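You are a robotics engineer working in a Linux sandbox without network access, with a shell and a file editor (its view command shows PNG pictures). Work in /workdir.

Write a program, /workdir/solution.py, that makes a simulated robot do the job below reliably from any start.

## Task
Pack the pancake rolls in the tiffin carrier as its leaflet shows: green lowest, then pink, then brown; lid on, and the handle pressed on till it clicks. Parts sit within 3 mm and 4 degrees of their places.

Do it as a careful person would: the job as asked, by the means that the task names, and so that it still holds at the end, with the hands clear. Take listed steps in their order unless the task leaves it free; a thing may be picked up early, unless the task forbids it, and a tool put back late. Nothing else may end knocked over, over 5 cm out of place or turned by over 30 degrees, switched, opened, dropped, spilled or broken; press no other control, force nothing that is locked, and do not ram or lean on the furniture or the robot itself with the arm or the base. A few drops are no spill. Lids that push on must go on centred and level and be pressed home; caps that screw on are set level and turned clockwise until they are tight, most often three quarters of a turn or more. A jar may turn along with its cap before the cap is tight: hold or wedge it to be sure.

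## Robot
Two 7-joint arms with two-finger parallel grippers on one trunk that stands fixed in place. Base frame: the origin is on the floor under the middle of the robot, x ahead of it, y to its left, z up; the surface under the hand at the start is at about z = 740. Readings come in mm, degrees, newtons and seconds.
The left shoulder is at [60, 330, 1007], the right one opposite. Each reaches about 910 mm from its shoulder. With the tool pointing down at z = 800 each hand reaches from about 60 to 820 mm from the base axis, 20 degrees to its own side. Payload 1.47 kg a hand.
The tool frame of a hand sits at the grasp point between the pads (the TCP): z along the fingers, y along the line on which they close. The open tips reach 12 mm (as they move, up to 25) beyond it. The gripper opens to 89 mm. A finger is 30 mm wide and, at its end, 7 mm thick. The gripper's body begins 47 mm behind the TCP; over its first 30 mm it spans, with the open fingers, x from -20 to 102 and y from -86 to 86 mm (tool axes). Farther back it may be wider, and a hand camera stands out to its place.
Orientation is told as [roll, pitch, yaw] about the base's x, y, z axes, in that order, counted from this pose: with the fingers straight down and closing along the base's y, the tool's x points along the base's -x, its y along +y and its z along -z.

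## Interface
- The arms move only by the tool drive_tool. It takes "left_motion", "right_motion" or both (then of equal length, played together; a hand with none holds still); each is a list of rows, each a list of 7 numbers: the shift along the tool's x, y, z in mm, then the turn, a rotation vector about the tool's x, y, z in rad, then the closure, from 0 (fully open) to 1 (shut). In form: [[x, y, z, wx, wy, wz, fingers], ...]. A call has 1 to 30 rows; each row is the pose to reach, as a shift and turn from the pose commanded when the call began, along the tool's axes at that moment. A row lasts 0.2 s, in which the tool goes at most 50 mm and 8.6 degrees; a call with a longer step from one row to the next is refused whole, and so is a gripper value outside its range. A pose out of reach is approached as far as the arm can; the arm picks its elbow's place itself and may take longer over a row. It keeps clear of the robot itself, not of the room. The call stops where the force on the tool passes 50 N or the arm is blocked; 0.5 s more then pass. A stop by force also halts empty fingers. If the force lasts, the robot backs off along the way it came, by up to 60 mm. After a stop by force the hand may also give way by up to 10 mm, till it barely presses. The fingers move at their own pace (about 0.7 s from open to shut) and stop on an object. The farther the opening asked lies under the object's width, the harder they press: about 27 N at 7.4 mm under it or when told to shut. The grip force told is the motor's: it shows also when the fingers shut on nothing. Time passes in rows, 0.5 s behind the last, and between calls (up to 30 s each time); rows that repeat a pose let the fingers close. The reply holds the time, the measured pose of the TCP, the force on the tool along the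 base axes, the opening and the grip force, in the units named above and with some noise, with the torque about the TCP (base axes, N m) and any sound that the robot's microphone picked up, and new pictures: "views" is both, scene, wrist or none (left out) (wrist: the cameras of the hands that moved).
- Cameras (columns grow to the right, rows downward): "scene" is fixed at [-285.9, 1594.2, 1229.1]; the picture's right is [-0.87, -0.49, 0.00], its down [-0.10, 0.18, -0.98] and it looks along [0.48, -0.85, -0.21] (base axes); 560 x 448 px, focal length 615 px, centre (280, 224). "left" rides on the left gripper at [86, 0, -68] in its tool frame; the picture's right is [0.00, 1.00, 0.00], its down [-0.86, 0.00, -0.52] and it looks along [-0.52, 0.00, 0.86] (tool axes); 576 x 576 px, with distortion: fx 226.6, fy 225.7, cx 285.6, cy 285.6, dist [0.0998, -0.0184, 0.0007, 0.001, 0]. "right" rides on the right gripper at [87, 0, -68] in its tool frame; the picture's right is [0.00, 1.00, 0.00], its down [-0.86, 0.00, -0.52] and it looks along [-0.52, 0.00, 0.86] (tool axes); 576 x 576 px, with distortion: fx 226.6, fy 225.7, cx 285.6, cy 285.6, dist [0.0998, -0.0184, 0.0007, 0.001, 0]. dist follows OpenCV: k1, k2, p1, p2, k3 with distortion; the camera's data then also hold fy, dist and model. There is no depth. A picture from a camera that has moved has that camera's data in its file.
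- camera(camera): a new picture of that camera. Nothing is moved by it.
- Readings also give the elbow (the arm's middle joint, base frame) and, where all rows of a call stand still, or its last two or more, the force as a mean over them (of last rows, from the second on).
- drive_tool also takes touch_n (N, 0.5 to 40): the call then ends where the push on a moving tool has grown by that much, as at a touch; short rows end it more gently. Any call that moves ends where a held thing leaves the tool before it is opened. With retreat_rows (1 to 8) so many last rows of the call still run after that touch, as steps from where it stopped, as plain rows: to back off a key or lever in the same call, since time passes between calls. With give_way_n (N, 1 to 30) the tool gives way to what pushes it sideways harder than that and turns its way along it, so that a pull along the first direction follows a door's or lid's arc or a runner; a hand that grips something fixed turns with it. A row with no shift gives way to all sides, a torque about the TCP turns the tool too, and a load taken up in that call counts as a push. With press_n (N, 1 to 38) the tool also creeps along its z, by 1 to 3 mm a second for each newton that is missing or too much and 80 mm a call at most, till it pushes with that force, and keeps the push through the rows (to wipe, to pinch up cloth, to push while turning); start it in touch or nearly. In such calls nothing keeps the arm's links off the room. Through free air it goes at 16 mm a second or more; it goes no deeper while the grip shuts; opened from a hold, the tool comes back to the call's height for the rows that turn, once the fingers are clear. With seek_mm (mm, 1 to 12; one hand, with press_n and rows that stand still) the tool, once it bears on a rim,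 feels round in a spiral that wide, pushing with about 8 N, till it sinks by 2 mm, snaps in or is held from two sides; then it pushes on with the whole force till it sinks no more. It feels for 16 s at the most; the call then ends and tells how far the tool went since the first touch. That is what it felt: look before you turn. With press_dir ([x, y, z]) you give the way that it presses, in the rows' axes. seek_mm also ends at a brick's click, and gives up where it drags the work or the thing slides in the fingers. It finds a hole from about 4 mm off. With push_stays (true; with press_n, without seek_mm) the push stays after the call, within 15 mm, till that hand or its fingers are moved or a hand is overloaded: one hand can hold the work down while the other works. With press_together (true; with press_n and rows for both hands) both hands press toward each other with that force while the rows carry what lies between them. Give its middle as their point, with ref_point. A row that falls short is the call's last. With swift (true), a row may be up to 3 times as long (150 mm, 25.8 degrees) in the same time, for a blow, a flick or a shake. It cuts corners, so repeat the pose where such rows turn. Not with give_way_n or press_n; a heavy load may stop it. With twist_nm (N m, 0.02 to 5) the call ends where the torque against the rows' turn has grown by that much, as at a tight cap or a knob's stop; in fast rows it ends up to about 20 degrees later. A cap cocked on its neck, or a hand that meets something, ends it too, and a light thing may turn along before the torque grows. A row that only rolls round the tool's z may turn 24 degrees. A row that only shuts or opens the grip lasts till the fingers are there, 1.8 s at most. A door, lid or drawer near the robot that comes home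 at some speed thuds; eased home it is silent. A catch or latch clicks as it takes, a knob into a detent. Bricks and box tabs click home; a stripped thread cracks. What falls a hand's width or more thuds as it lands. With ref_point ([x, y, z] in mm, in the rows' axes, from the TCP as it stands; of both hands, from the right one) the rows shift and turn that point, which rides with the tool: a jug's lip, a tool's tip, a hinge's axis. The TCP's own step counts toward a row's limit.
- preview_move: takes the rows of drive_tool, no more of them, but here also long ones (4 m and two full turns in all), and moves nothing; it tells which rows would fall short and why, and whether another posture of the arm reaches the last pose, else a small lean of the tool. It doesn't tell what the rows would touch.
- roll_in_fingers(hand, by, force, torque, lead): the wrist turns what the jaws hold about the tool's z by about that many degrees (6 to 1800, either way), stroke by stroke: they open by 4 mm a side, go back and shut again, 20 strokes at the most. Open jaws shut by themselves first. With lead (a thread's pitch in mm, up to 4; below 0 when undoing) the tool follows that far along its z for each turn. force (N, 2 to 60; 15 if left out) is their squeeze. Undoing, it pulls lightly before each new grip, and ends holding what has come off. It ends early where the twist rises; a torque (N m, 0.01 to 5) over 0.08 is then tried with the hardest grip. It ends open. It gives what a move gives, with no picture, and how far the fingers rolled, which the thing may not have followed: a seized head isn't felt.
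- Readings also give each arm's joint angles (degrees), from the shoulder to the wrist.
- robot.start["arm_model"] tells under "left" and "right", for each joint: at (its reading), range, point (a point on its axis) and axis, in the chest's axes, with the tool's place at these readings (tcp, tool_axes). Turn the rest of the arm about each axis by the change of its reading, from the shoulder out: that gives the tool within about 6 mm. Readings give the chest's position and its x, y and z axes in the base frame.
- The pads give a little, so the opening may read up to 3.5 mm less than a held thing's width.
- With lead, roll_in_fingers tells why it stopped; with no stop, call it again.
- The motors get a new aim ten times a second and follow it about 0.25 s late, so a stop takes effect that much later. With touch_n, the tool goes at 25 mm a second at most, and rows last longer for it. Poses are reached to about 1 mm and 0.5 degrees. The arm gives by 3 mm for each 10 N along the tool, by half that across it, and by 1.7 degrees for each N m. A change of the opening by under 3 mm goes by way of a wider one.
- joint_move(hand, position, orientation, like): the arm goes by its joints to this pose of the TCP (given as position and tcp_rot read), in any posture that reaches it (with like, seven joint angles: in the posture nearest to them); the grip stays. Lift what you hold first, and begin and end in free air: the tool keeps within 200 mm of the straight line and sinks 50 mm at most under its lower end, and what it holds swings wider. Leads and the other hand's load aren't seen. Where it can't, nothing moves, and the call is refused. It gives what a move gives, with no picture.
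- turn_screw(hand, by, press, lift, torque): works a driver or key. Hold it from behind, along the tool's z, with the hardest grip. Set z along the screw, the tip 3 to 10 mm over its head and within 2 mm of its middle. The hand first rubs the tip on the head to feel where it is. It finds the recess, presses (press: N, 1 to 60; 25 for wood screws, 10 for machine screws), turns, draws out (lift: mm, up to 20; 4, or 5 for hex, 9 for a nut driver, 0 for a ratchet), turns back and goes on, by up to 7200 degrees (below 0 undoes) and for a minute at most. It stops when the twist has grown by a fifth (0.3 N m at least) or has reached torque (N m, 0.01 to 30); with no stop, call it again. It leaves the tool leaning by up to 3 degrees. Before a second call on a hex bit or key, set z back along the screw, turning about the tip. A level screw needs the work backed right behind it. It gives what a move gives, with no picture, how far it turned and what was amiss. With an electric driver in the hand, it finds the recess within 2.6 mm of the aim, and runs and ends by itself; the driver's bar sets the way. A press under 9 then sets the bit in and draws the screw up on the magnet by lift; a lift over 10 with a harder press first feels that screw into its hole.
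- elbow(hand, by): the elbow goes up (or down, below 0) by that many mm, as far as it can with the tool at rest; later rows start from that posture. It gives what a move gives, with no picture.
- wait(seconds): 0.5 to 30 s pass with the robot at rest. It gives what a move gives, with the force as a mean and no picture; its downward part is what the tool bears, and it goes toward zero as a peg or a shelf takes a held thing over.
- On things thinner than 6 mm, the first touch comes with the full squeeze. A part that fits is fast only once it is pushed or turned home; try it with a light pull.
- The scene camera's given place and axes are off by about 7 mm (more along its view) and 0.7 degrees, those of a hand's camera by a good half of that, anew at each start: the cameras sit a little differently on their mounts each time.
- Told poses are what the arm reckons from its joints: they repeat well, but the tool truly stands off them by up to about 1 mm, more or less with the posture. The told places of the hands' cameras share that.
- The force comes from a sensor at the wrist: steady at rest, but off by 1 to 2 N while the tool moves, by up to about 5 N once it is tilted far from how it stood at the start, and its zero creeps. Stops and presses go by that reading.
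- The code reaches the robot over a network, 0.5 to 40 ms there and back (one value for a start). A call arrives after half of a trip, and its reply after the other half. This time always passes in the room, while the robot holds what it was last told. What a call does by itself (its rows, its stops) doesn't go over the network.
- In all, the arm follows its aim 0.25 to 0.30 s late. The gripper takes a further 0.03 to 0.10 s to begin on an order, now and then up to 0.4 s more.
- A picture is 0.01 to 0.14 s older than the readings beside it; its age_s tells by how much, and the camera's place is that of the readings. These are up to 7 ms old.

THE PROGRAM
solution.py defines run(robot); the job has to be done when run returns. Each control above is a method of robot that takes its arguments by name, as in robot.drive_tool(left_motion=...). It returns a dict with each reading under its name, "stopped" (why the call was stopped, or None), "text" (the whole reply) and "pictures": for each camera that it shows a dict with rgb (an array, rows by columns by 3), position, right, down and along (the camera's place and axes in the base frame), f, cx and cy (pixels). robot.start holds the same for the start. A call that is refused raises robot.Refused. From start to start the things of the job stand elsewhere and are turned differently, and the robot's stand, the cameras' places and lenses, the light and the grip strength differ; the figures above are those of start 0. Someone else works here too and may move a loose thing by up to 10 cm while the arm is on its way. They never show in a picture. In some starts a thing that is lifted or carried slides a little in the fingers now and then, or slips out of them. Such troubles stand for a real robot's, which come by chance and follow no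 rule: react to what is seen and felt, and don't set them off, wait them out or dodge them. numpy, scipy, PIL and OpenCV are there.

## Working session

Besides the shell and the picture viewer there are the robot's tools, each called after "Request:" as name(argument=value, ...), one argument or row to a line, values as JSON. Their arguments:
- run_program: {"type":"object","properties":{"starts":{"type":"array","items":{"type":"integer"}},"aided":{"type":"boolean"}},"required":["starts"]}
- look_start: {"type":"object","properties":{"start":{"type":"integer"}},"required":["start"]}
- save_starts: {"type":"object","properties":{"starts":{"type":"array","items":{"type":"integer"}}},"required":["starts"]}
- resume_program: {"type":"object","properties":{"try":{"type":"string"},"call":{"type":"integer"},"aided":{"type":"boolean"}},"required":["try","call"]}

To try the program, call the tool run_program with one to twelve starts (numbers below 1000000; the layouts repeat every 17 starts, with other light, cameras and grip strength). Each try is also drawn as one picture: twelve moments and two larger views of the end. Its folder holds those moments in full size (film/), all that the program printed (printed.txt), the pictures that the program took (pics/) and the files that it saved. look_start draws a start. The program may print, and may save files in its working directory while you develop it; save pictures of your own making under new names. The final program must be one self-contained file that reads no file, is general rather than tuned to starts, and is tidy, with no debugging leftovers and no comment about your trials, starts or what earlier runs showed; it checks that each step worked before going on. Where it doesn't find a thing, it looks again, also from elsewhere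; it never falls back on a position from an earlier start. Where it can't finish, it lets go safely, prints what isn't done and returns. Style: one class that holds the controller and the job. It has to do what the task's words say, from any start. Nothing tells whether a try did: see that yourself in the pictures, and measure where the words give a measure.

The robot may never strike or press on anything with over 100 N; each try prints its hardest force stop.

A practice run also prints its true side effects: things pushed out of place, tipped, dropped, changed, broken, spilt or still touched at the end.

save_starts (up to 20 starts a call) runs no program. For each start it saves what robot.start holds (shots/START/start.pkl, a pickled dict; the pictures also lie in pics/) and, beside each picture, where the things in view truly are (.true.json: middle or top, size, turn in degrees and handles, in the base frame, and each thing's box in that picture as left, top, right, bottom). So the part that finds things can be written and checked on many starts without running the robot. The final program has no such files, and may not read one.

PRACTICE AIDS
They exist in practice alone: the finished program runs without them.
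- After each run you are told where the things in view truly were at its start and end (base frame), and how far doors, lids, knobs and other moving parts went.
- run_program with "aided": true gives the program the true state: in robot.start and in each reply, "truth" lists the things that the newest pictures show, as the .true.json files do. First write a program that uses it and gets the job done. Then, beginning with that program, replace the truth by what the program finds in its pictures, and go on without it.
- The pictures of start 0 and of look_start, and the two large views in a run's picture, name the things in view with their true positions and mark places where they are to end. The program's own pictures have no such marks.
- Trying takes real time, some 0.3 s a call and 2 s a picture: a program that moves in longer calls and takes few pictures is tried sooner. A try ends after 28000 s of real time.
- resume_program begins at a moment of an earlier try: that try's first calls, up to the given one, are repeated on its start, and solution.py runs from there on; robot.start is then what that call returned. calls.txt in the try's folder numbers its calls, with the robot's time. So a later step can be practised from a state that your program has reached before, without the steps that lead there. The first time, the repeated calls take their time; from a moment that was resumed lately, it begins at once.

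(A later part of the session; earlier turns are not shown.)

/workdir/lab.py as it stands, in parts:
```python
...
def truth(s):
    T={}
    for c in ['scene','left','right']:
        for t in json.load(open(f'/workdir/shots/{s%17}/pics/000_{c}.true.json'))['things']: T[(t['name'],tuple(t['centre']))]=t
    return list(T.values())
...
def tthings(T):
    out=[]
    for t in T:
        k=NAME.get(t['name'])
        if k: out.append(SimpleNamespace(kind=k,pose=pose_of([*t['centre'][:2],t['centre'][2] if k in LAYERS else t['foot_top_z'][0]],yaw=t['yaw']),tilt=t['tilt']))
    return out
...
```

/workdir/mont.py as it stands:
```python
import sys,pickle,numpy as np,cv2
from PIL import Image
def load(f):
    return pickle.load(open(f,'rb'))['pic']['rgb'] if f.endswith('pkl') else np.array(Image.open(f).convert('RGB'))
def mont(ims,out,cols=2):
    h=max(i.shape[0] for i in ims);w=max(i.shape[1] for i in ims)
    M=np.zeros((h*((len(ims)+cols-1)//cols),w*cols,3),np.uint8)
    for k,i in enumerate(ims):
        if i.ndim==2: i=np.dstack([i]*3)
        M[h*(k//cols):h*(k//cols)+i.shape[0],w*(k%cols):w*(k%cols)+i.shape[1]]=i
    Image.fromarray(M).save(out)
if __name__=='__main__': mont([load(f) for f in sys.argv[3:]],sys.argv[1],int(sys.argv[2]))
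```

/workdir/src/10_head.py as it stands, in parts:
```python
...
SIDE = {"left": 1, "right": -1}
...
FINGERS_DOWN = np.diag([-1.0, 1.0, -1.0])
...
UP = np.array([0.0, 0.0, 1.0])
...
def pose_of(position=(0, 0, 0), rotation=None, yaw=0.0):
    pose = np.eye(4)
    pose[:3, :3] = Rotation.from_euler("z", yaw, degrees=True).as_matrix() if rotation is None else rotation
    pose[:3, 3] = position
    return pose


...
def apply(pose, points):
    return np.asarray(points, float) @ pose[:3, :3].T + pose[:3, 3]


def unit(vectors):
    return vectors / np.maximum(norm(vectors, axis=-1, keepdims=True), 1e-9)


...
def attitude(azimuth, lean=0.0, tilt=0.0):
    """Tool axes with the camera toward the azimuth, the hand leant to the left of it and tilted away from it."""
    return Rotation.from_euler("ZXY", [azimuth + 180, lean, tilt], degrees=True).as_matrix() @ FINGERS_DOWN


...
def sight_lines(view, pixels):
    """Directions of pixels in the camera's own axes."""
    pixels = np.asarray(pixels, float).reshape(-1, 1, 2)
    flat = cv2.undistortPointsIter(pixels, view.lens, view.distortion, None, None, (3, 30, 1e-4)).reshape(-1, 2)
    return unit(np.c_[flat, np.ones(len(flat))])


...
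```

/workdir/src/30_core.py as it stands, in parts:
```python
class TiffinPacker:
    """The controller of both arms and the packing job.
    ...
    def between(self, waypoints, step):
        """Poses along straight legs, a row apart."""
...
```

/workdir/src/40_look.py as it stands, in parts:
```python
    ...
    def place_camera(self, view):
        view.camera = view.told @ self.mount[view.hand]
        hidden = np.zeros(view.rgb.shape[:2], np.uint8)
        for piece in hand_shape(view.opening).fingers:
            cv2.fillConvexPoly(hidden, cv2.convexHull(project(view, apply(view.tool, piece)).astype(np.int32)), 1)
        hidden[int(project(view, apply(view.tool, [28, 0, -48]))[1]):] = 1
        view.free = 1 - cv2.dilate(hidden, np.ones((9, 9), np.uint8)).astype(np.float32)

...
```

View /tmp/a.png

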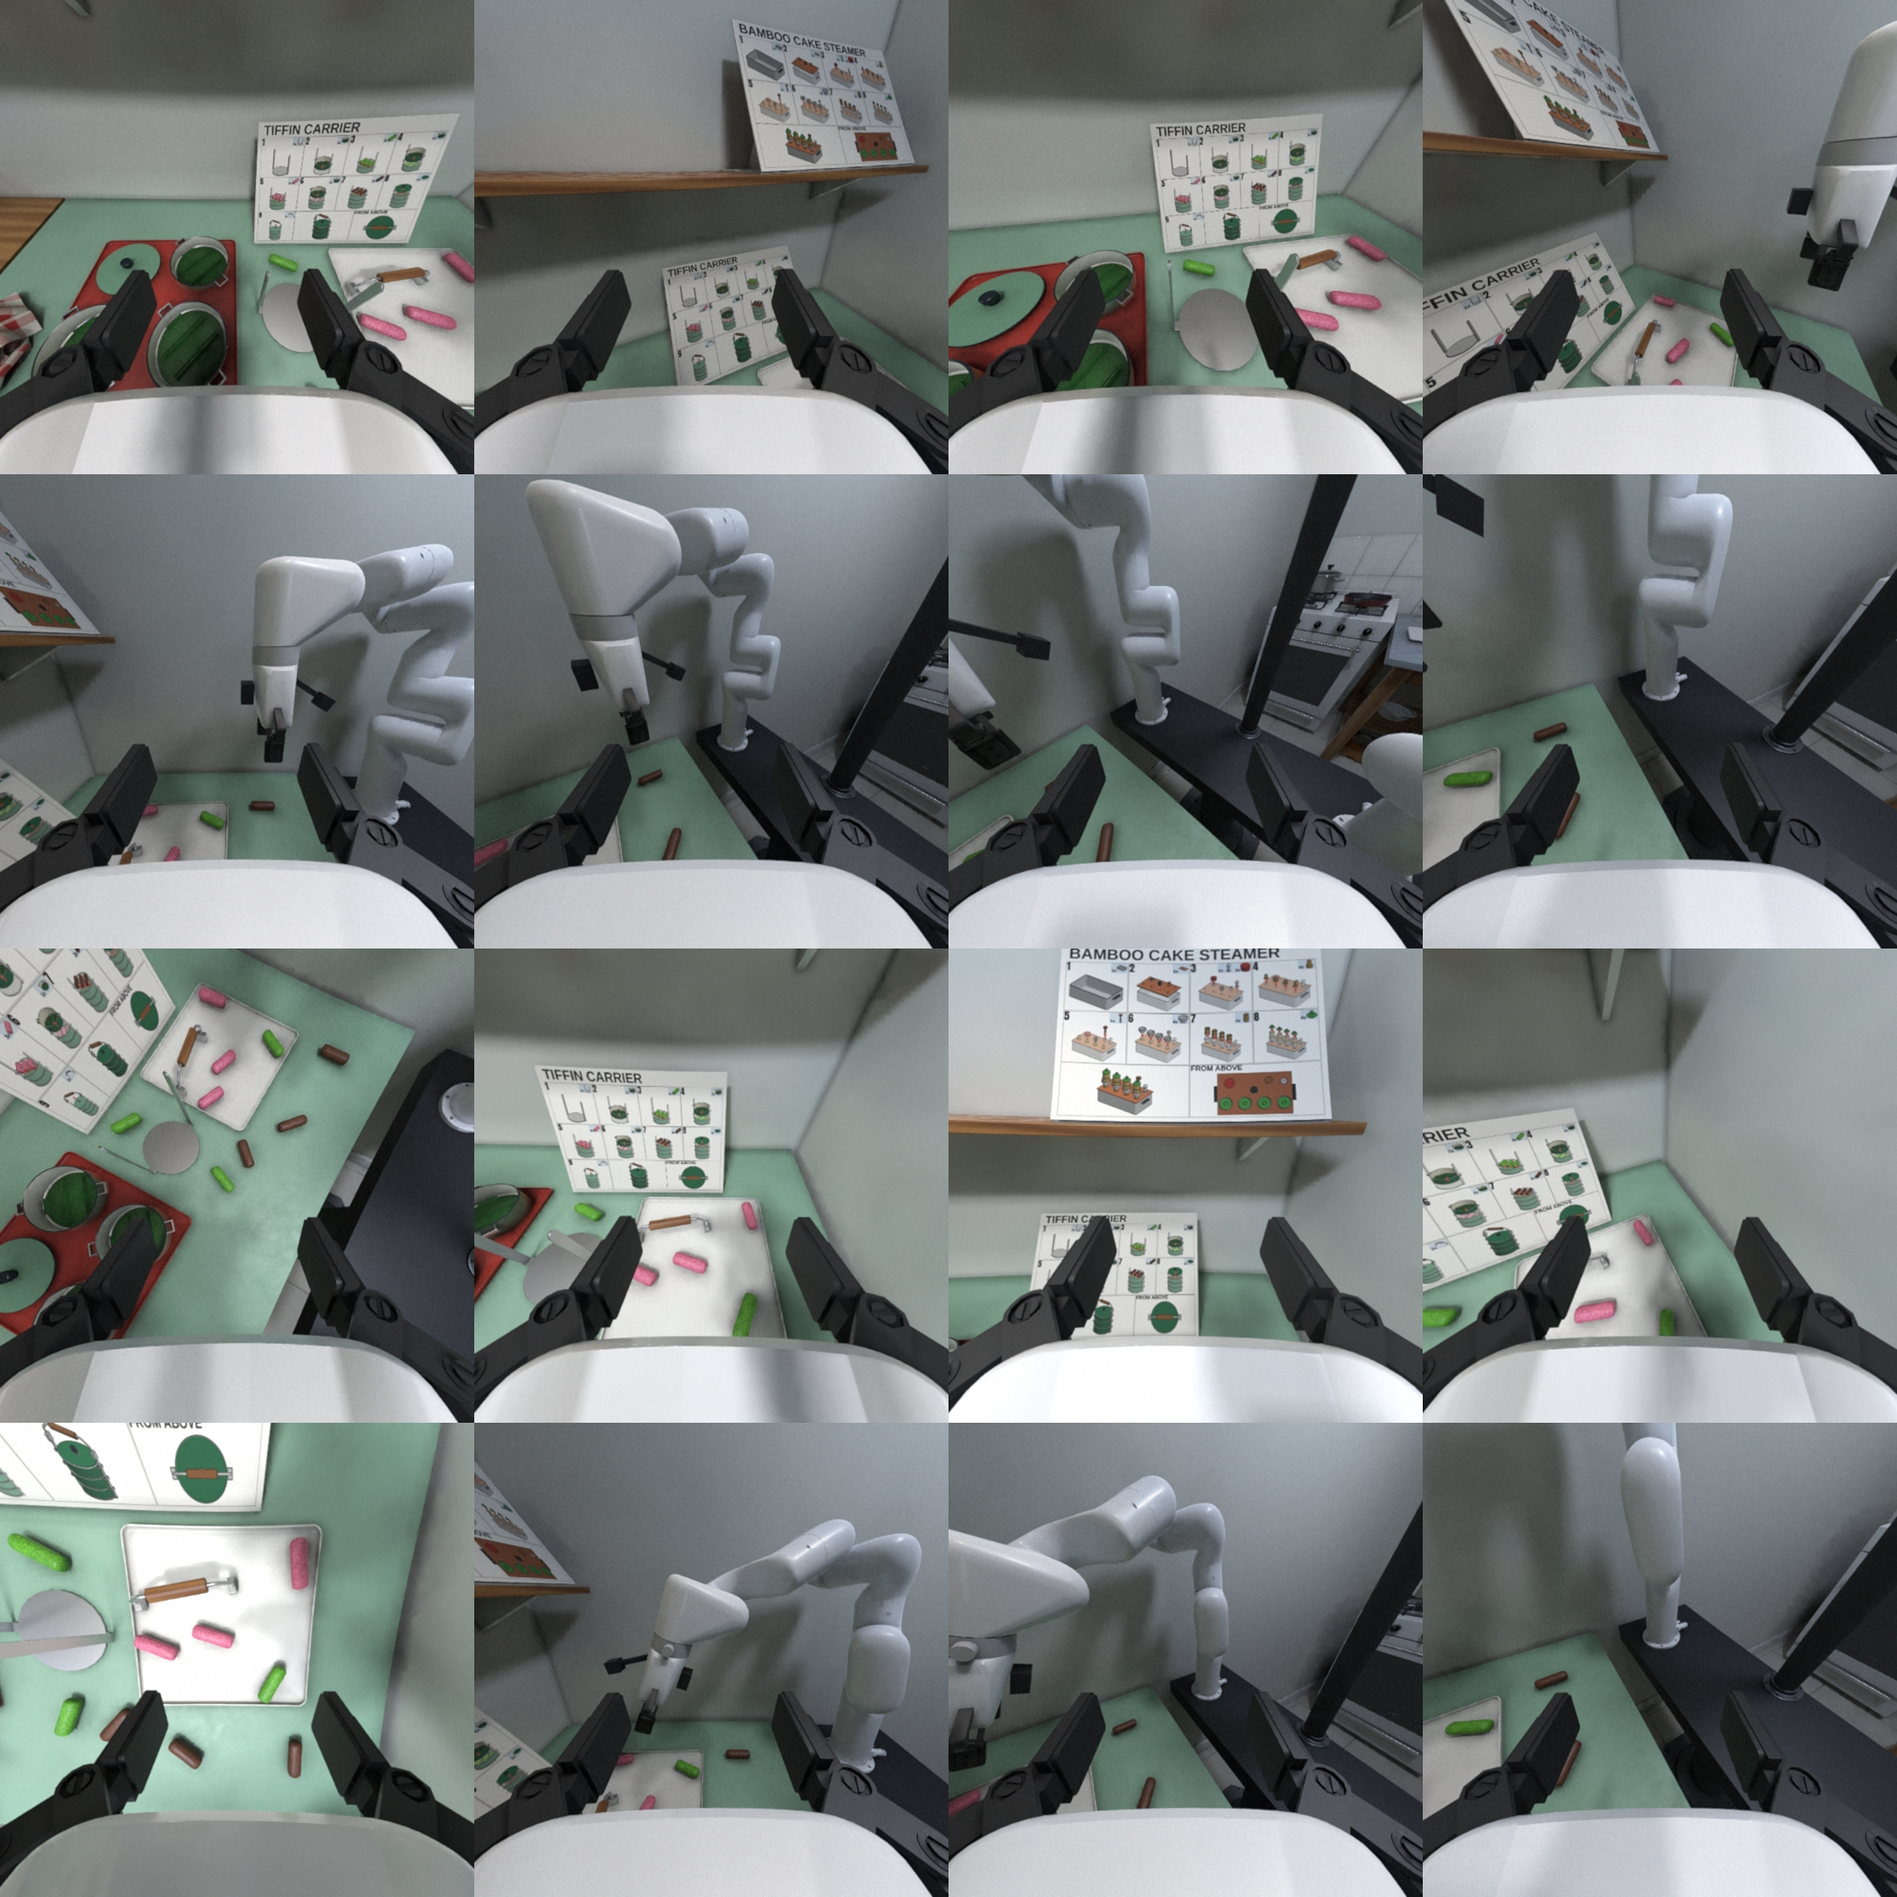

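```bash
cd /workdir && export OMP_NUM_THREADS=1 OPENBLAS_NUM_THREADS=1 && cat >> lab.py <<'E'
def runviews(run):
    d=glob.glob(f'/workdir/runs/{run}')[0]; R=pickle.load(open(d+'/rec.pkl','rb'))
    F=[f for f in sorted(glob.glob(d+'/pics/*.png'),key=lambda f:int(f.split('/')[-1].split('_')[0])) if '/000_' not in f and 'scene' not in f]
    assert len(F)==len(R),(len(F),len(R))
    return {r['view'].n:(r,f) for r,f in zip(R,F)}
def at(RV,n,p=None,final=True):
    r,f=RV[n]; p=p or TiffinPacker(SimpleNamespace(start=None)); last=RV[max(RV)][0]
    p.mount=last['mount']; p.table_colour=last['colour']; p.corner=last['corner']
    for th,(k,q) in zip(p.things,r['things']): th.pose=q
    p.load=None if r['load'] is None else p.things[r['load']]
    v=SimpleNamespace(**vars(r['view'])); v.rgb=load(f).astype(np.float32); p.place_camera(v); v.truth=tthings(r['truth']); v.raw=r['truth']; p.hand=v.hand
    return p,v
E
cat > t2.py <<'E'
from lab import *
RV=runviews('011_start1'); V=[at(RV,n)[1] for n in RV]
def tri(obs):
    A=0;b=0;L=[]
    for x,y in obs:
        x*=2304/1932;y*=2304/1932; v=V[int(y//576)*4+int(x//576)]
        d=(sight_lines(v,[[x%576,y%576]])@v.camera[:3,:3].T)[0]; P=np.eye(3)-np.outer(d,d); A=A+P; b=b+P@v.camera[:3,3]; L.append((P,v.camera[:3,3]))
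    X=np.linalg.solve(A,b); return X,np.array([norm(P@(X-c)) for P,c in L])
print('shelf front right bottom',tri([(945,174),(1697,163),(117,656),(1391,1155),(601,1622)]))
print('table far right',tri([(1365,197),(807,1172),(1694,1181),(1309,1298),(95,788)]))
print('table near right',tri([(694,750),(1112,740),(1622,696),(421,1048),(1174,1720),(1622,1663)]))
print('bracket bottom',tri([(832,203),(1551,190),(1262,1182),(1636,1037),(815,986)]))
# room corner: vertical line
for x,y in [(1697,1100),(1700,1000),(1335,1190),(850,1090),(1650,100),(1385,170),(915,40)]:
    x*=2304/1932;y*=2304/1932; v=V[int(y//576)*4+int(x//576)]
    d=(sight_lines(v,[[x%576,y%576]])@v.camera[:3,:3].T)[0]; c=v.camera[:3,3]
    print([ (c+d*(X-c[0])/d[0]).round() for X in (1040,1060,1080,1100)])
E
python t2.py
cat > kin.py <<'E'
from lab import *
import re
AM=pickle.load(open('/workdir/shots/0/start.pkl','rb'))['arm_model']
def fk(h,q):
    m=AM[h]; T=pose_of([0,0,1007]); P=[];A=[]
    for at_,pt,ax,a in zip(m['at'],m['point'],m['axis'],q):
        P.append(apply(T,pt)); A.append(T[:3,:3]@ax)
        R=Rotation.from_rotvec(unit(np.array(ax))*(a-at_),degrees=True).as_matrix(); T=T@pose_of(pt-R@pt,R)
    return T@pose_of(m['tcp'],np.array(m['tool_axes']).T),np.array(P),np.array(A)
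def ik(h,q,goal,W=np.ones(7),n=4):
    q=np.array(q,float)
    for _ in range(n):
        T,P,A=fk(h,q); J=np.c_[np.cross(A,T[:3,3]-P)/1000,A*.3].T*W
        e=np.r_[(goal-T)[:3,3]/1000,Rotation.from_matrix(goal[:3,:3]@T[:3,:3].T).as_rotvec()*.3]
        q+=np.degrees(W*(J.T@np.linalg.solve(J@J.T+1e-5*np.eye(6),e)))
    return q
def swivel(h,q):
    T,P,A=fk(h,q); out=unit(P[4]-P[0]); up=unit(UP-out*out[2]); e=P[3]-P[0]
    return np.degrees(np.arctan2(e@np.cross(up,out),e@up))
def calls(run):
    for l in open(f'/workdir/runs/{run}/log.txt'):
        m=re.match(r'\s+#(\d+) t\d+ (\w+) (\w) .*?\[([-\d. ]+)\] \[([-\d. ]+)\] F .* J \[([-\d ]+)\](.*)',l)
        if m:
            f=lambda s:np.array(s.split(),float); q=f(m[6]); 
            yield int(m[1]),m[2],{'l':'left','r':'right'}[m[3]],pose_of(f(m[4]),Rotation.from_euler('xyz',f(m[5]),degrees=True).as_matrix()@FINGERS_DOWN),q+np.sign(q)*.5,m[7]
if __name__=='__main__':
  for run in sys.argv[1:]:
    last={}; p=TiffinPacker(SimpleNamespace(start=None))
    for n,k,h,T,q,ex in calls(run):
        p.hand=h; F,P,A=fk(h,q); s=''
        if k=='drive':
            T0,g=last[h]
            for w in p.between([T0,T],35): g=ik(h,g,w)
            s='pred %s sw %.0f'%(g.round().astype(int),swivel(h,g))
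        last[h]=T,q
        print(n,h[0],q.astype(int),'sw %.0f'%swivel(h,q),s,P[3].round(),A[3],'LEAN' if 'leant' in ex else '')
E
python kin.py 010_start0 010_start1 011_start1
```

```text
shelf front right bottom (array([ 872.46, -494.95, 1230.66]), array([4.35, 4.57, 4.04, 1.9 , 1.06]))
table far right (array([1088.85, -532.9 ,  700.88]), array([11.25, 16.94, 13.97, 35.81,  5.2 ]))
table near right (array([ 268.48, -408.69,  787.23]), array([10.39,  9.34,  4.58, 16.45,  5.62,  0.63]))
bracket bottom (array([1099.71, -319.59, 1141.23]), array([ 64.26, 204.85,  47.83,  51.37,  49.21]))
[array([1040., -499., 1017.]), array([1060., -509., 1010.]), array([1080., -520., 1003.]), array([1100., -530.,  996.])]
[array([1040., -499., 1192.]), array([1060., -509., 1192.]), array([1080., -519., 1192.]), array([1100., -530., 1191.])]
[array([1040., -541., 1120.]), array([1060., -555., 1114.]), array([1080., -568., 1108.]), array([1100., -582., 1102.])]
[array([1040., -498.,  986.]), array([1060., -509.,  979.]), array([1080., -521.,  971.]), array([1100., -532.,  963.])]
[array([1040., -449., 1430.]), array([1060., -473., 1437.]), array([1080., -498., 1445.]), array([1100., -522., 1453.])]
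[array([1040., -464.,  837.]), array([1060., -490.,  828.]), array([1080., -515.,  818.]), array([1100., -540.,  808.])]
[array([1040., -497., 1561.]), array([1060., -526., 1573.]), array([1080., -555., 1584.]), array([1100., -584., 1596.])]
1 l [ 21 -14   2 120   0  74  22] sw -1  [  38.  336. 1304.] [0.41 0.91 0.01] 
2 l [ 12 -40 -13 137  -8  82   3] sw 15 pred [ 12 -40 -13 137  -8  83   3] sw 14 [ -85.  375. 1263.] [ 0.04  0.99 -0.15] 
3 r [ 22 -16   0 116   0  80  22] sw 0  [  30. -343. 1303.] [-0.38  0.92 -0.  ] 
4 r [ 13 -40 -13 137  -8  82   3] sw -15 pred [ 14 -41 -14 138  -9  82   4] sw -16 [ -84. -377. 1263.] [-0.05  0.99  0.15] 
5 r [  40    9  -46  105   29   76 -115] sw 8 pred [  45   11  -52  106   30   77 -116] sw 10 [ 149. -304. 1290.] [ 0.1   0.99 -0.12] 
7 r [ 46  -8 -36 117  -4  66 -17] sw -6 pred [ 45  -8 -35 117  -4  66 -18] sw -6 [  82. -353. 1303.] [-0.18  0.98  0.09] 
9 r [ 36 -16 -18 139 -25  31  37] sw -6 pred [ 38 -16 -19 140 -26  32  38] sw -6 [  41. -364. 1302.] [-0.32  0.94  0.09] 
11 r [ 51 -12 -31 135  11  28  14] sw -7 pred [ 52 -13 -33 135  11  28  14] sw -8 [  69. -362. 1303.] [-0.35  0.93  0.11] 
13 r [ 36  13  -3  97 -22  80 119] sw 1 pred [ 38  14  -5  98 -22  80 119] sw 1 [ 158. -262. 1280.] [-0.55  0.84 -0.01] 
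15 r [ 37 -16 -10 132 -34  62  49] sw -4 pred [ 33 -16  -6 133 -33  62  49] sw -2 [  39. -358. 1303.] [-0.46  0.89  0.05] 
17 r [ 35 -36 -19 139 -23  72  29] sw -17 pred [ 36 -36 -20 139 -24  72  30] sw -17 [ -39. -422. 1272.] [-0.33  0.92  0.2 ] LEAN
18 r [ 31 -36 -16 139 -21  72  26] sw -15 pred [ 36 -37 -20 139 -23  73  28] sw -18 [ -46. -413. 1272.] [-0.31  0.94  0.17] LEAN
1 l [ 22 -14   0 122   0  72  23] sw 0  [  39.  339. 1304.] [ 0.38  0.92 -0.  ] 
2 l [ 12 -40 -13 137  -8  82   3] sw 15 pred [ 14 -41 -14 137  -9  82   4] sw 16 [ -85.  375. 1263.] [ 0.04  0.99 -0.15] 
3 r [ 20 -15   2 117   0  78  22] sw 1  [  33. -338. 1303.] [-0.39  0.92 -0.01] 
4 r [ 16 -32  -6 132  -3  80  10] sw -5 pred [ 16 -32  -6 132  -3  80  11] sw -5 [ -47. -368. 1282.] [-0.19  0.98  0.06] LEAN
5 r [ 11 -33  -4 133  -2  80   7] sw -4 pred [ 15 -33  -8 133  -5  80  10] sw -7 [ -55. -358. 1280.] [-0.13  0.99  0.04] LEAN
1 l [ 23 -14   0 122   0  72  23] sw 0  [  39.  339. 1304.] [ 0.4   0.92 -0.  ] 
2 l [ 11 -40 -12 137  -7  82   2] sw 14 pred [ 14 -41 -14 138  -9  83   4] sw 16 [ -86.  371. 1263.] [ 0.03  0.99 -0.14] 
3 l [-44 -28  48 154 -14 -26  32] sw -23 pred [-46 -29  49 155 -17 -27  35] sw -23 [  10.  225. 1281.] [0.   0.93 0.36] 
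5 l [-61   9  71 137 -12 -59   0] sw 9 pred [-62  10  73 137 -13 -59  -1] sw 10 [ 135.  363. 1293.] [ 0.17  0.97 -0.16] 
7 l [-37  24  62 154  16 -71 -25] sw 22 pred [-37  24  63 154  17 -72 -25] sw 22 [ 202.  380. 1264.] [ 0.36  0.86 -0.37] 
9 l [-61  43  71 126 -75 -49  16] sw 41 pred [-62  45  72 126 -76 -49  16] sw 42 [ 206.  494. 1208.] [ 0.05  0.76 -0.65] 
11 l [ -42   46   64   99 -108  -62   54] sw 42 pred [ -43   48   65   99 -110  -62   55] sw 43 [ 260.  449. 1192.] [ 0.17  0.74 -0.65] 
13 l [ -27   46   57   79 -129  -88   76] sw 39 pred [ -28   47   58   79 -129  -88   76] sw 40 [ 286.  398. 1188.] [ 0.27  0.74 -0.61] 
15 l [ -22   53   71   74 -151  -94   83] sw 53 pred [ -18   46   57   76 -141  -99   76] sw 40 [ 306.  378. 1168.] [ 0.4   0.51 -0.76] 
17 l [ -48   47   78  117 -146  -60   67] sw 47 pred [ -48   48   79  117 -147  -60   68] sw 48 [ 246.  463. 1197.] [ 0.29  0.63 -0.72] 
19 l [-123   16  130  111 -156  -57  116] sw 17 pred [-125   16  131  112 -156  -57  115] sw 16 [  65.  394. 1298.] [ 0.14  0.97 -0.22] 
21 l [-167    6  167  106 -176  -68  160] sw 2 pred [-144    8  148  106 -180  -68  164] sw 6 [  80.  337. 1304.] [ 0.    1.   -0.02] 
22 r [ 20 -15   2 117   0  78  22] sw 1  [  33. -338. 1303.] [-0.39  0.92 -0.01] 
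23 r [-56 -41  58 149 -37 -26  66] sw 39 pred [-60 -44  59 149 -44 -28  73] sw 42 [   1. -160. 1245.] [ 0.08  0.82 -0.57] 
25 r [-85 -61  74 138  -5 -49  64] sw 65 pred [-86 -62  75 138  -6 -49  66] sw 65 [  91.  -76. 1159.] [ 0.23  0.48 -0.85] 
27 r [-58 -57  66 147 -10  -2  63] sw 58 pred [-58 -58  67 148 -12  -3  65] sw 58 [ -22. -104. 1182.] [ 0.08  0.63 -0.77] 
29 r [-34   8  51 111 -16  45  25] sw -7 pred [-36   9  53 111 -18  45  26] sw -8 [ 146. -339. 1292.] [-0.29  0.95  0.12] 
31 l [ -44   50   69   99 -113  -59   56] sw 47 pred [-147  -33  143   99  -65 -107   57] sw -20 [ 264.  462. 1179.] [ 0.18  0.67 -0.72] 
33 l [ -28   48   61   78 -131  -86   77] sw 43 pred [ -29   49   62   79 -132  -87   78] sw 44 [ 289.  402. 1182.] [ 0.28  0.7  -0.66] 
35 l [ -44   37   68  119 -136  -66   57] sw 35 pred [ -44   37   68  119 -135  -67   57] sw 34 [ 232.  431. 1228.] [ 0.27  0.78 -0.57] 
```

```bash
cd /workdir && export OMP_NUM_THREADS=1 OPENBLAS_NUM_THREADS=1 && cat > t2.py <<'E'
from kin import *
def house(q):
    T,P,A=fk('right',q); return (P[3]-100*A[3])[1]-47
def with_swivel(h,q,T,sw):
    q=ik(h,q,T,n=30)
    for _ in range(300):
        _,P,A=fk(h,q); J=np.c_[np.cross(A,T[:3,3]-P)/1000,A*.3].T; nv=np.linalg.svd(J)[2][-1]
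        s=swivel(h,q); d=swivel(h,q+nv)-s
        if abs(s-sw)<.3: break
        q=ik(h,q+nv*np.clip((sw-s)/d,-4,4),T,n=2)
    return q
if __name__=='__main__':
  for q in ([35.5,-36.5,-19.5,139.5,0,0,0],[31.5,-36.5,-16.5,139.5,0,0,0],[16.5,-32.5,-6.5,132,0,0,0],[11.5,-33.5,-4.5,132,0,0,0],[13.5,-40.5,-13.5,137,0,0,0]): print(house(q))
  for s in range(17):
    d=pickle.load(open(f'shots/{s}/start.pkl','rb')); w=[t for t in truth(s) if 'white' in t['name']][0]['centre']
    q=np.array(d['right_joint angles']); T=pose_of(d['right_position'],attitude(0))
    g=with_swivel('right',[-50,-35,65,118,-30,80,30],T,33)
    way=np.linspace(q,g,12)
    print(s,w[0]-618,w[1]+220,q,'%.0f'%house(q),g.round(),'%.0f'%min(map(house,way)),'dev %.0f'%max(norm((fk('right',x)[0]-T)[:3,3]) for x in way),'z %.0f'%min(fk('right',x)[0][2,3] for x in way))
  q=np.array(d['left_joint angles']); T=pose_of(d['left_position'],attitude(0))
  for seed in ([80,35,-100,118,-30,80,30],[-100,-35,65,118,-30,80,30]):
    g=with_swivel('left',seed,T,33); way=np.linspace(q,g,12)
    print(q,g.round(),'dev %.0f'%max(norm((fk('left',x)[0]-T)[:3,3]) for x in way),'z %.0f'%min(fk('left',x)[0][2,3] for x in way))
  print(AM['left']['axis'])
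E
python t2.py
```

```text
-561.6600589072195
-553.277413226784
-512.8495229430861
-503.5258633854471
-522.9286462637549
0 0.0 0.0 [  56.9  -19.3  -29.1  116.1   -9.4   81.  -149.4] -522 [-44. -30.  51. 115.  23.  86.   1.] -522 dev 57 z 1074
1 50.0 50.0 [  40.4  -16.6  -15.3  117.3   -4.4   78.7 -153.4] -500 [-45. -30.  52. 116.  24.  84.   1.] -500 dev 45 z 1064
2 0.0 0.0 [  62.3  -23.3  -35.5  125.5  -13.6   74.2 -147.1] -544 [-43. -32.  51. 125.  25.  79.  -2.] -544 dev 64 z 1026
3 0.0 0.0 [  86.3  -20.9  -51.2  113.1  -16.5   80.8 -140.2] -530 [-49. -29.  59. 112.  24.  84.   4.] -534 dev 97 z 1064
4 50.0 50.0 [  19.8  -17.7   -9.1  129.3   -3.    68.2 -167.8] -496 [-55. -33.  54. 128.  27.  75. -14.] -496 dev 39 z 1000Traceback (most recent call last):
  File "/workdir/t2.py", line 15, in <module>
    d=pickle.load(open(f'shots/{s}/start.pkl','rb')); w=[t for t in truth(s) if 'white' in t['name']][0]['centre']
                                                        ~~~~~~~~~~~~~~~~~~~~~~~~~~~~~~~~~~~~~~~~~~~~~^^^
IndexError: list index out of range
```

```bash
cd /workdir && export OMP_NUM_THREADS=1 OPENBLAS_NUM_THREADS=1 && sed -i "s/if 'white' in t\['name'\]/if 'enamel lid' in t['name']/; s/w\[0\]-618,w\[1\]+220/w[0]-717,w[1]-460/" t2.py && python t2.py
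```

```text
-561.6600589072195
-553.277413226784
-512.8495229430861
-503.5258633854471
-522.9286462637549
0 0.0 0.0 [  56.9  -19.3  -29.1  116.1   -9.4   81.  -149.4] -522 [-44. -30.  51. 115.  23.  86.   1.] -522 dev 57 z 1074
1 50.0 50.0 [  40.4  -16.6  -15.3  117.3   -4.4   78.7 -153.4] -500 [-45. -30.  52. 116.  24.  84.   1.] -500 dev 45 z 1064
2 0.0 0.0 [  62.3  -23.3  -35.5  125.5  -13.6   74.2 -147.1] -544 [-43. -32.  51. 125.  25.  79.  -2.] -544 dev 64 z 1026
3 0.0 0.0 [  86.3  -20.9  -51.2  113.1  -16.5   80.8 -140.2] -530 [-49. -29.  59. 112.  24.  84.   4.] -534 dev 97 z 1064
4 50.0 51.0 [  19.8  -17.7   -9.1  129.3   -3.    68.2 -167.8] -496 [-55. -33.  54. 128.  27.  75. -14.] -496 dev 39 z 1000
5 50.0 50.0 [  35.7  -20.9   -2.1  118.9   -0.7   82.  -146.2] -494 [-26. -32.  44. 118.  22.  87.  12.] -494 dev 25 z 1082
6 17.0 3.0 [  42.4  -27.1  -21.8  128.8  -10.    76.7 -154.8] -543 [-39. -36.  41. 128.  23.  81.  -7.] -543 dev 40 z 1039
7 50.0 50.0 [  20.3  -22.5   -2.3  122.5   -1.1   80.1 -161.7] -496 [-40. -34.  42. 122.  22.  85.  -4.] -496 dev 24 z 1068
8 0.0 0.0 [  47.5  -26.7  -25.2  127.8  -11.3   77.  -152.7] -547 [-39. -35.  43. 127.  23.  81.  -6.] -547 dev 45 z 1040
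9 0.0 0.0 [  62.3  -19.5  -35.   124.6  -11.5   71.9 -147.5] -528 [-45. -31.  55. 123.  26.  77.  -0.] -528 dev 67 z 1017
10 50.0 0.0 [  47.3  -26.9  -24.6  125.5  -11.1   79.4 -153. ] -547 [-39. -35.  42. 125.  23.  83.  -5.] -547 dev 44 z 1055
11 0.0 0.0 [  65.6  -18.1  -40.5  117.5  -11.9   76.7 -150.7] -527 [-53. -30.  58. 117.  25.  81.  -3.] -527 dev 77 z 1046
12 0.0 0.0 [  60.6  -23.1  -32.5  117.   -12.3   82.9 -148.2] -540 [-42. -31.  47. 116.  22.  87.  -1.] -540 dev 59 z 1080
13 0.0 -100.0 [  75.2  -41.7  -40.6  119.5  -25.8   94.1 -139.3] -612 [-38. -36.  35. 120.  20.  91.  -8.] -612 dev 77 z 1100
14 0.0 0.0 [  39.3  -31.2  -19.9  123.8  -10.2   85.8 -157.2] -551 [-37. -37.  34. 123.  20.  89.  -9.] -551 dev 34 z 1088
15 50.0 -50.0 [  57.7  -37.1  -31.6  122.1  -18.5   90.8 -148.7] -592 [-37. -38.  32. 122.  19.  91. -10.] -592 dev 51 z 1098
16 20.0 6.0 [  55.9  -24.9  -29.5  119.2  -12.1   82.9 -149.8] -545 [-41. -33.  44. 118.  22.  86.  -3.] -545 dev 53 z 1078
[  60.8  -21.8  -21.8  117.2   -8.    83.2 -138.6] [ 274.   32. -225.  116.  -22.   88.   55.] dev 128 z 959
[  60.8  -21.8  -21.8  117.2   -8.    83.2 -138.6] [ 94. -32. -45. 116. -22.  88.  55.] dev 10 z 1086
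[[0.0, 0.0, -1.0], [0.6371, 0.7708, 0.0], [0.2018, -0.1668, -0.9651], [0.4332, 0.899, -0.0648], [-0.8615, 0.4341, 0.2633], [0.4498, 0.8932, -0.0011], [0.0007, 0.0009, 1.0]]
```

```bash
cd /workdir && export OMP_NUM_THREADS=1 OPENBLAS_NUM_THREADS=1 && cp t2.py kin2.py && cat > t2.py <<'E'
from kin2 import *
for s in range(17):
  d=pickle.load(open(f'shots/{s}/start.pkl','rb'))
  for h in SIDE:
    q=np.array(d[h+'_joint angles']); T=pose_of([440,270*SIDE[h],1080],attitude(0))
    g=with_swivel(h,[120,30,-110,110,23,86,0],T,33)
    way=np.linspace(q,g,20); P=np.array([fk(h,x)[0][:3,3] for x in way])
    print(s,h,g.round() if s==0 else '','%.0f %.0f'%(house(q),min(map(house,way))) if h=='right' else '',P[0].round(),P.min(0).round(),P.max(0).round(),end='')
  print()
E
python t2.py; cat plansim.py
```

```text
0 left [ 252.   31. -228.  116.  -23.   87.   30.]  [ 431.  170. 1041.] [429. 170. 949.] [ 440.  270. 1116.]0 right [ 126.   31. -132.  116.   23.   86.  -12.] -522 -522 [ 425. -182. 1074.] [ 425. -271.  955.] [ 444. -182. 1080.]
1 left   [ 431.  168. 1026.] [429. 168. 940.] [ 441.  270. 1109.]1 right  -500 -500 [ 427. -178. 1065.] [ 427. -271.  943.] [ 445. -178. 1080.]
2 left   [453.  94. 995.] [428.  94. 946.] [ 453.  270. 1137.]2 right  -544 -544 [ 419. -195. 1026.] [ 417. -276.  930.] [ 442. -195. 1080.]
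3 left   [ 428.  175. 1051.] [428. 175. 952.] [ 440.  270. 1116.]3 right  -530 -530 [ 438. -151. 1064.] [ 437. -270.  971.] [ 443. -151. 1080.]
4 left   [ 462.  180. 1068.] [433. 180. 989.] [ 463.  270. 1123.]4 right  -496 -501 [ 440. -266. 1000.] [ 427. -297.  907.] [ 446. -266. 1080.]
5 left   [ 423.  189. 1009.] [418. 189. 920.] [ 440.  270. 1106.]5 right  -494 -495 [ 370. -127. 1082.] [ 370. -270.  940.] [ 443. -127. 1082.]
6 left   [438. 150. 996.] [430. 150. 930.] [ 443.  270. 1117.]6 right  -543 -543 [ 399. -236. 1040.] [ 399. -283.  924.] [ 442. -235. 1080.]
7 left   [ 444.  129. 1053.] [430. 129. 980.] [ 447.  270. 1126.]7 right  -496 -504 [ 406. -222. 1068.] [ 406. -279.  933.] [ 443. -222. 1080.]
8 left   [ 363.  146. 1088.] [363. 146. 945.] [ 440.  270. 1105.]8 right  -547 -547 [ 402. -229. 1040.] [ 402. -281.  927.] [ 441. -229. 1080.]
9 left   [ 430.  171. 1010.] [426. 171. 930.] [ 440.  270. 1112.]9 right  -528 -528 [ 427. -179. 1017.] [ 425. -274.  930.] [ 444. -179. 1080.]
10 left   [ 438.  151. 1054.] [428. 151. 968.] [ 443.  270. 1124.]10 right  -547 -547 [ 402. -230. 1055.] [ 402. -279.  933.] [ 441. -229. 1080.]
11 left   [ 405.  225. 1042.] [405. 220. 922.] [ 440.  270. 1103.]11 right  -527 -527 [ 449. -197. 1046.] [ 440. -274.  953.] [ 449. -197. 1080.]
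12 left   [ 437.  153. 1061.] [428. 153. 971.] [ 443.  270. 1124.]12 right  -540 -540 [ 419. -199. 1080.] [ 419. -272.  956.] [ 442. -199. 1080.]
13 left   [ 382.   84. 1072.] [382.  84. 969.] [ 440.  270. 1124.]13 right  -612 -612 [ 386. -256. 1100.] [ 386. -273.  957.] [ 440. -236. 1100.]
14 left   [ 451.  103. 1019.] [428. 103. 959.] [ 451.  270. 1136.]14 right  -551 -551 [ 382. -262. 1088.] [ 382. -282.  942.] [ 441. -252. 1088.]
15 left   [ 453.   94. 1045.] [427.  94. 980.] [ 455.  270. 1143.]15 right  -592 -592 [ 377. -268. 1098.] [ 377. -278.  950.] [ 440. -250. 1098.]
16 left   [ 372.  122. 1086.] [372. 122. 959.] [ 440.  270. 1111.]16 right  -545 -545 [ 411. -212. 1079.] [ 411. -273.  950.] [ 442. -212. 1080.]
"""Kinematic dry run of the job on the true layouts (no pictures)."""
from lab import *
import time
class Fake:
    class Refused(Exception): pass
    def __init__(s):
        s.T={h:pose_of([430,175*SIDE[h],1050],attitude(0)) for h in SIDE}; s.w={h:89. for h in SIDE}; s.n=0; s.start=s.rep()
    def rep(s):
        d={'stopped':None,'text':'heard: snap'}
        for h in SIDE: d.update({h+'_position':s.T[h][:3,3],h+'_tcp_rot':Rotation.from_matrix(s.T[h][:3,:3]@FINGERS_DOWN).as_euler('xyz',degrees=True),h+'_grip_width':s.w[h],h+'_grip_force':1.,h+'_ft_force':[0,0,0],h+'_ft_torque':[0,0,0],h+'_elbow':TiffinPacker.arm_at(s.T[h],h)[0]})
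        return d
    def drive_tool(s,**k):
        s.n+=1
        for h in SIDE:
            if h+'_motion' in k:
                r=np.array(k[h+'_motion'][-1]); s.T[h]=s.T[h]@nudge(np.r_[r[:3],np.degrees(r[3:6])]); s.w[h]=max(89*(1-r[6]),s.minw)
        return s.rep()
    minw=0
def world(s,rng=None):
    TT=[t for t in tthings(truth(s)) if 'tray' not in t.kind]
    c=np.mean([t.pose[:3,3] for t in TT if t.kind in('tin','lid')],0)
    dx=50 if c[0]>655 else 0; dy=round((c[1]-370)/50)*50
    TT+=[SimpleNamespace(kind='red tray',pose=pose_of([*c[:2],740],yaw=yaw_of([t for t in TT if t.kind=='lid'][0].pose))),SimpleNamespace(kind='leaflet',pose=pose_of([810+dx,-79+dy,740],yaw=-90)@PARTS['leaflet'].stance)]
    TT+=[t for t in tthings(truth(s)) if t.kind=='white tray'] or [SimpleNamespace(kind='white tray',pose=pose_of([618+dx,-220+dy,740],yaw=-90))]
    return TT,np.array([995+dx*.7,-530+dy,740.])
class Dry(TiffinPacker):
    def survey(p):
        for p.hand in SIDE: p.park()
    def look(p): p.pics+=1; return SimpleNamespace(tool=p.tool)
    def fit(p,thing,*a,**k): thing.pose=thing.pose.copy(); return 1.
    def notice_changes(p,*a): pass
    def pull_test(p,*a): return True
    def pick_up(p,thing,hand,grip):
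        p.robot.minw=PARTS[thing.kind].openings[2]
        p.log.append('%s/%s %s %.1f'%(thing.kind[:2],hand[0],p.coordinates(thing.pose@grip,hand)[3:].round().astype(int).tolist(),p.cost)); super().pick_up(thing,hand,grip)
    def fetch(p,thing,plan): p.cost=plan[0]; return super().fetch(thing,plan)
    def let_go(p):
        l=p.load; super().let_go()
        if p.in_carrier(l): l.pose=min([q for b in(-1,0,1) for q in p.seats(l.kind,b)],key=lambda q:sum(gap(q,l.pose)))
        else: l.pose[2,3]=740+PARTS[l.kind].stance[2,3]
if __name__=='__main__':
  for s in map(int,sys.argv[1:]):
    t0=time.time(); p=Dry(Fake()); p.things,p.corner=world(s); p.frame=p.of_kind('frame')[0]; p.stack=[p.frame]; p.pics=0; p.cost=-1; p.log=[]
    print('start',s,p.frame.pose[:2,3],round(yaw_of(p.frame.pose))); p.pack(); print('  ',' | '.join(p.log).replace(', ',',')); print('   pics',p.pics,'calls',p.robot.n,'t %.0f'%(time.time()-t0),flush=True)
```

```bash
cd /workdir && export OMP_NUM_THREADS=1 OPENBLAS_NUM_THREADS=1 && cat > t2.py <<'E'
from kin2 import *
for s in (0,1,2,4,5,7,9,13):
  d=pickle.load(open(f'shots/{s}/start.pkl','rb'))
  for h in SIDE:
    q=np.array(d[h+'_joint angles']); T=pose_of([540,240*SIDE[h],1070],attitude(0))
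    g=with_swivel(h,[70,20,-60,100,13,96,0],T,-20*SIDE[h])
    way=np.linspace(q,g,20); P=np.array([fk(h,x)[0][:3,3] for x in way])
    print(s,h,g.round() if s==0 else '','%.0f %.0f'%(house(q),min(map(house,way))) if h=='right' else '',P[0].round(),P.min(0).round(),P.max(0).round(),end='')
  print()
E
python t2.py
```

```text
0 left [ 89.  16. -88.  97.  16.  82.  -2.]  [ 431.  170. 1041.] [ 431.  170. 1008.] [ 540.  240. 1070.]0 right [ 89.  16. -88.  97.  16.  82.  -2.] -522 -522 [ 425. -182. 1074.] [ 425. -240. 1027.] [ 540. -182. 1074.]
1 left   [ 431.  168. 1026.] [ 431.  168. 1006.] [ 540.  240. 1070.]1 right  -500 -500 [ 427. -178. 1065.] [ 427. -240. 1019.] [ 540. -178. 1070.]
2 left   [453.  94. 995.] [453.  94. 985.] [ 540.  240. 1070.]2 right  -544 -544 [ 419. -195. 1026.] [ 419. -241. 1003.] [ 540. -195. 1070.]
4 left   [ 462.  180. 1068.] [ 462.  180. 1035.] [ 540.  240. 1070.]4 right  -496 -500 [ 440. -266. 1000.] [ 440. -266.  985.] [ 540. -240. 1070.]
5 left   [ 423.  189. 1009.] [423. 189. 991.] [ 540.  241. 1070.]5 right  -494 -495 [ 370. -127. 1082.] [ 370. -240. 1021.] [ 540. -127. 1082.]
7 left   [ 444.  129. 1053.] [ 444.  129. 1023.] [ 540.  240. 1070.]7 right  -496 -503 [ 406. -222. 1068.] [ 406. -243. 1016.] [ 540. -222. 1070.]
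9 left   [ 430.  171. 1010.] [430. 171. 992.] [ 540.  240. 1070.]9 right  -528 -528 [ 427. -179. 1017.] [ 427. -240.  999.] [ 540. -179. 1070.]
13 left   [ 382.   84. 1072.] [ 382.   84. 1020.] [ 540.  240. 1072.]13 right  -612 -612 [ 386. -256. 1100.] [ 386. -256. 1039.] [ 540. -232. 1100.]
```

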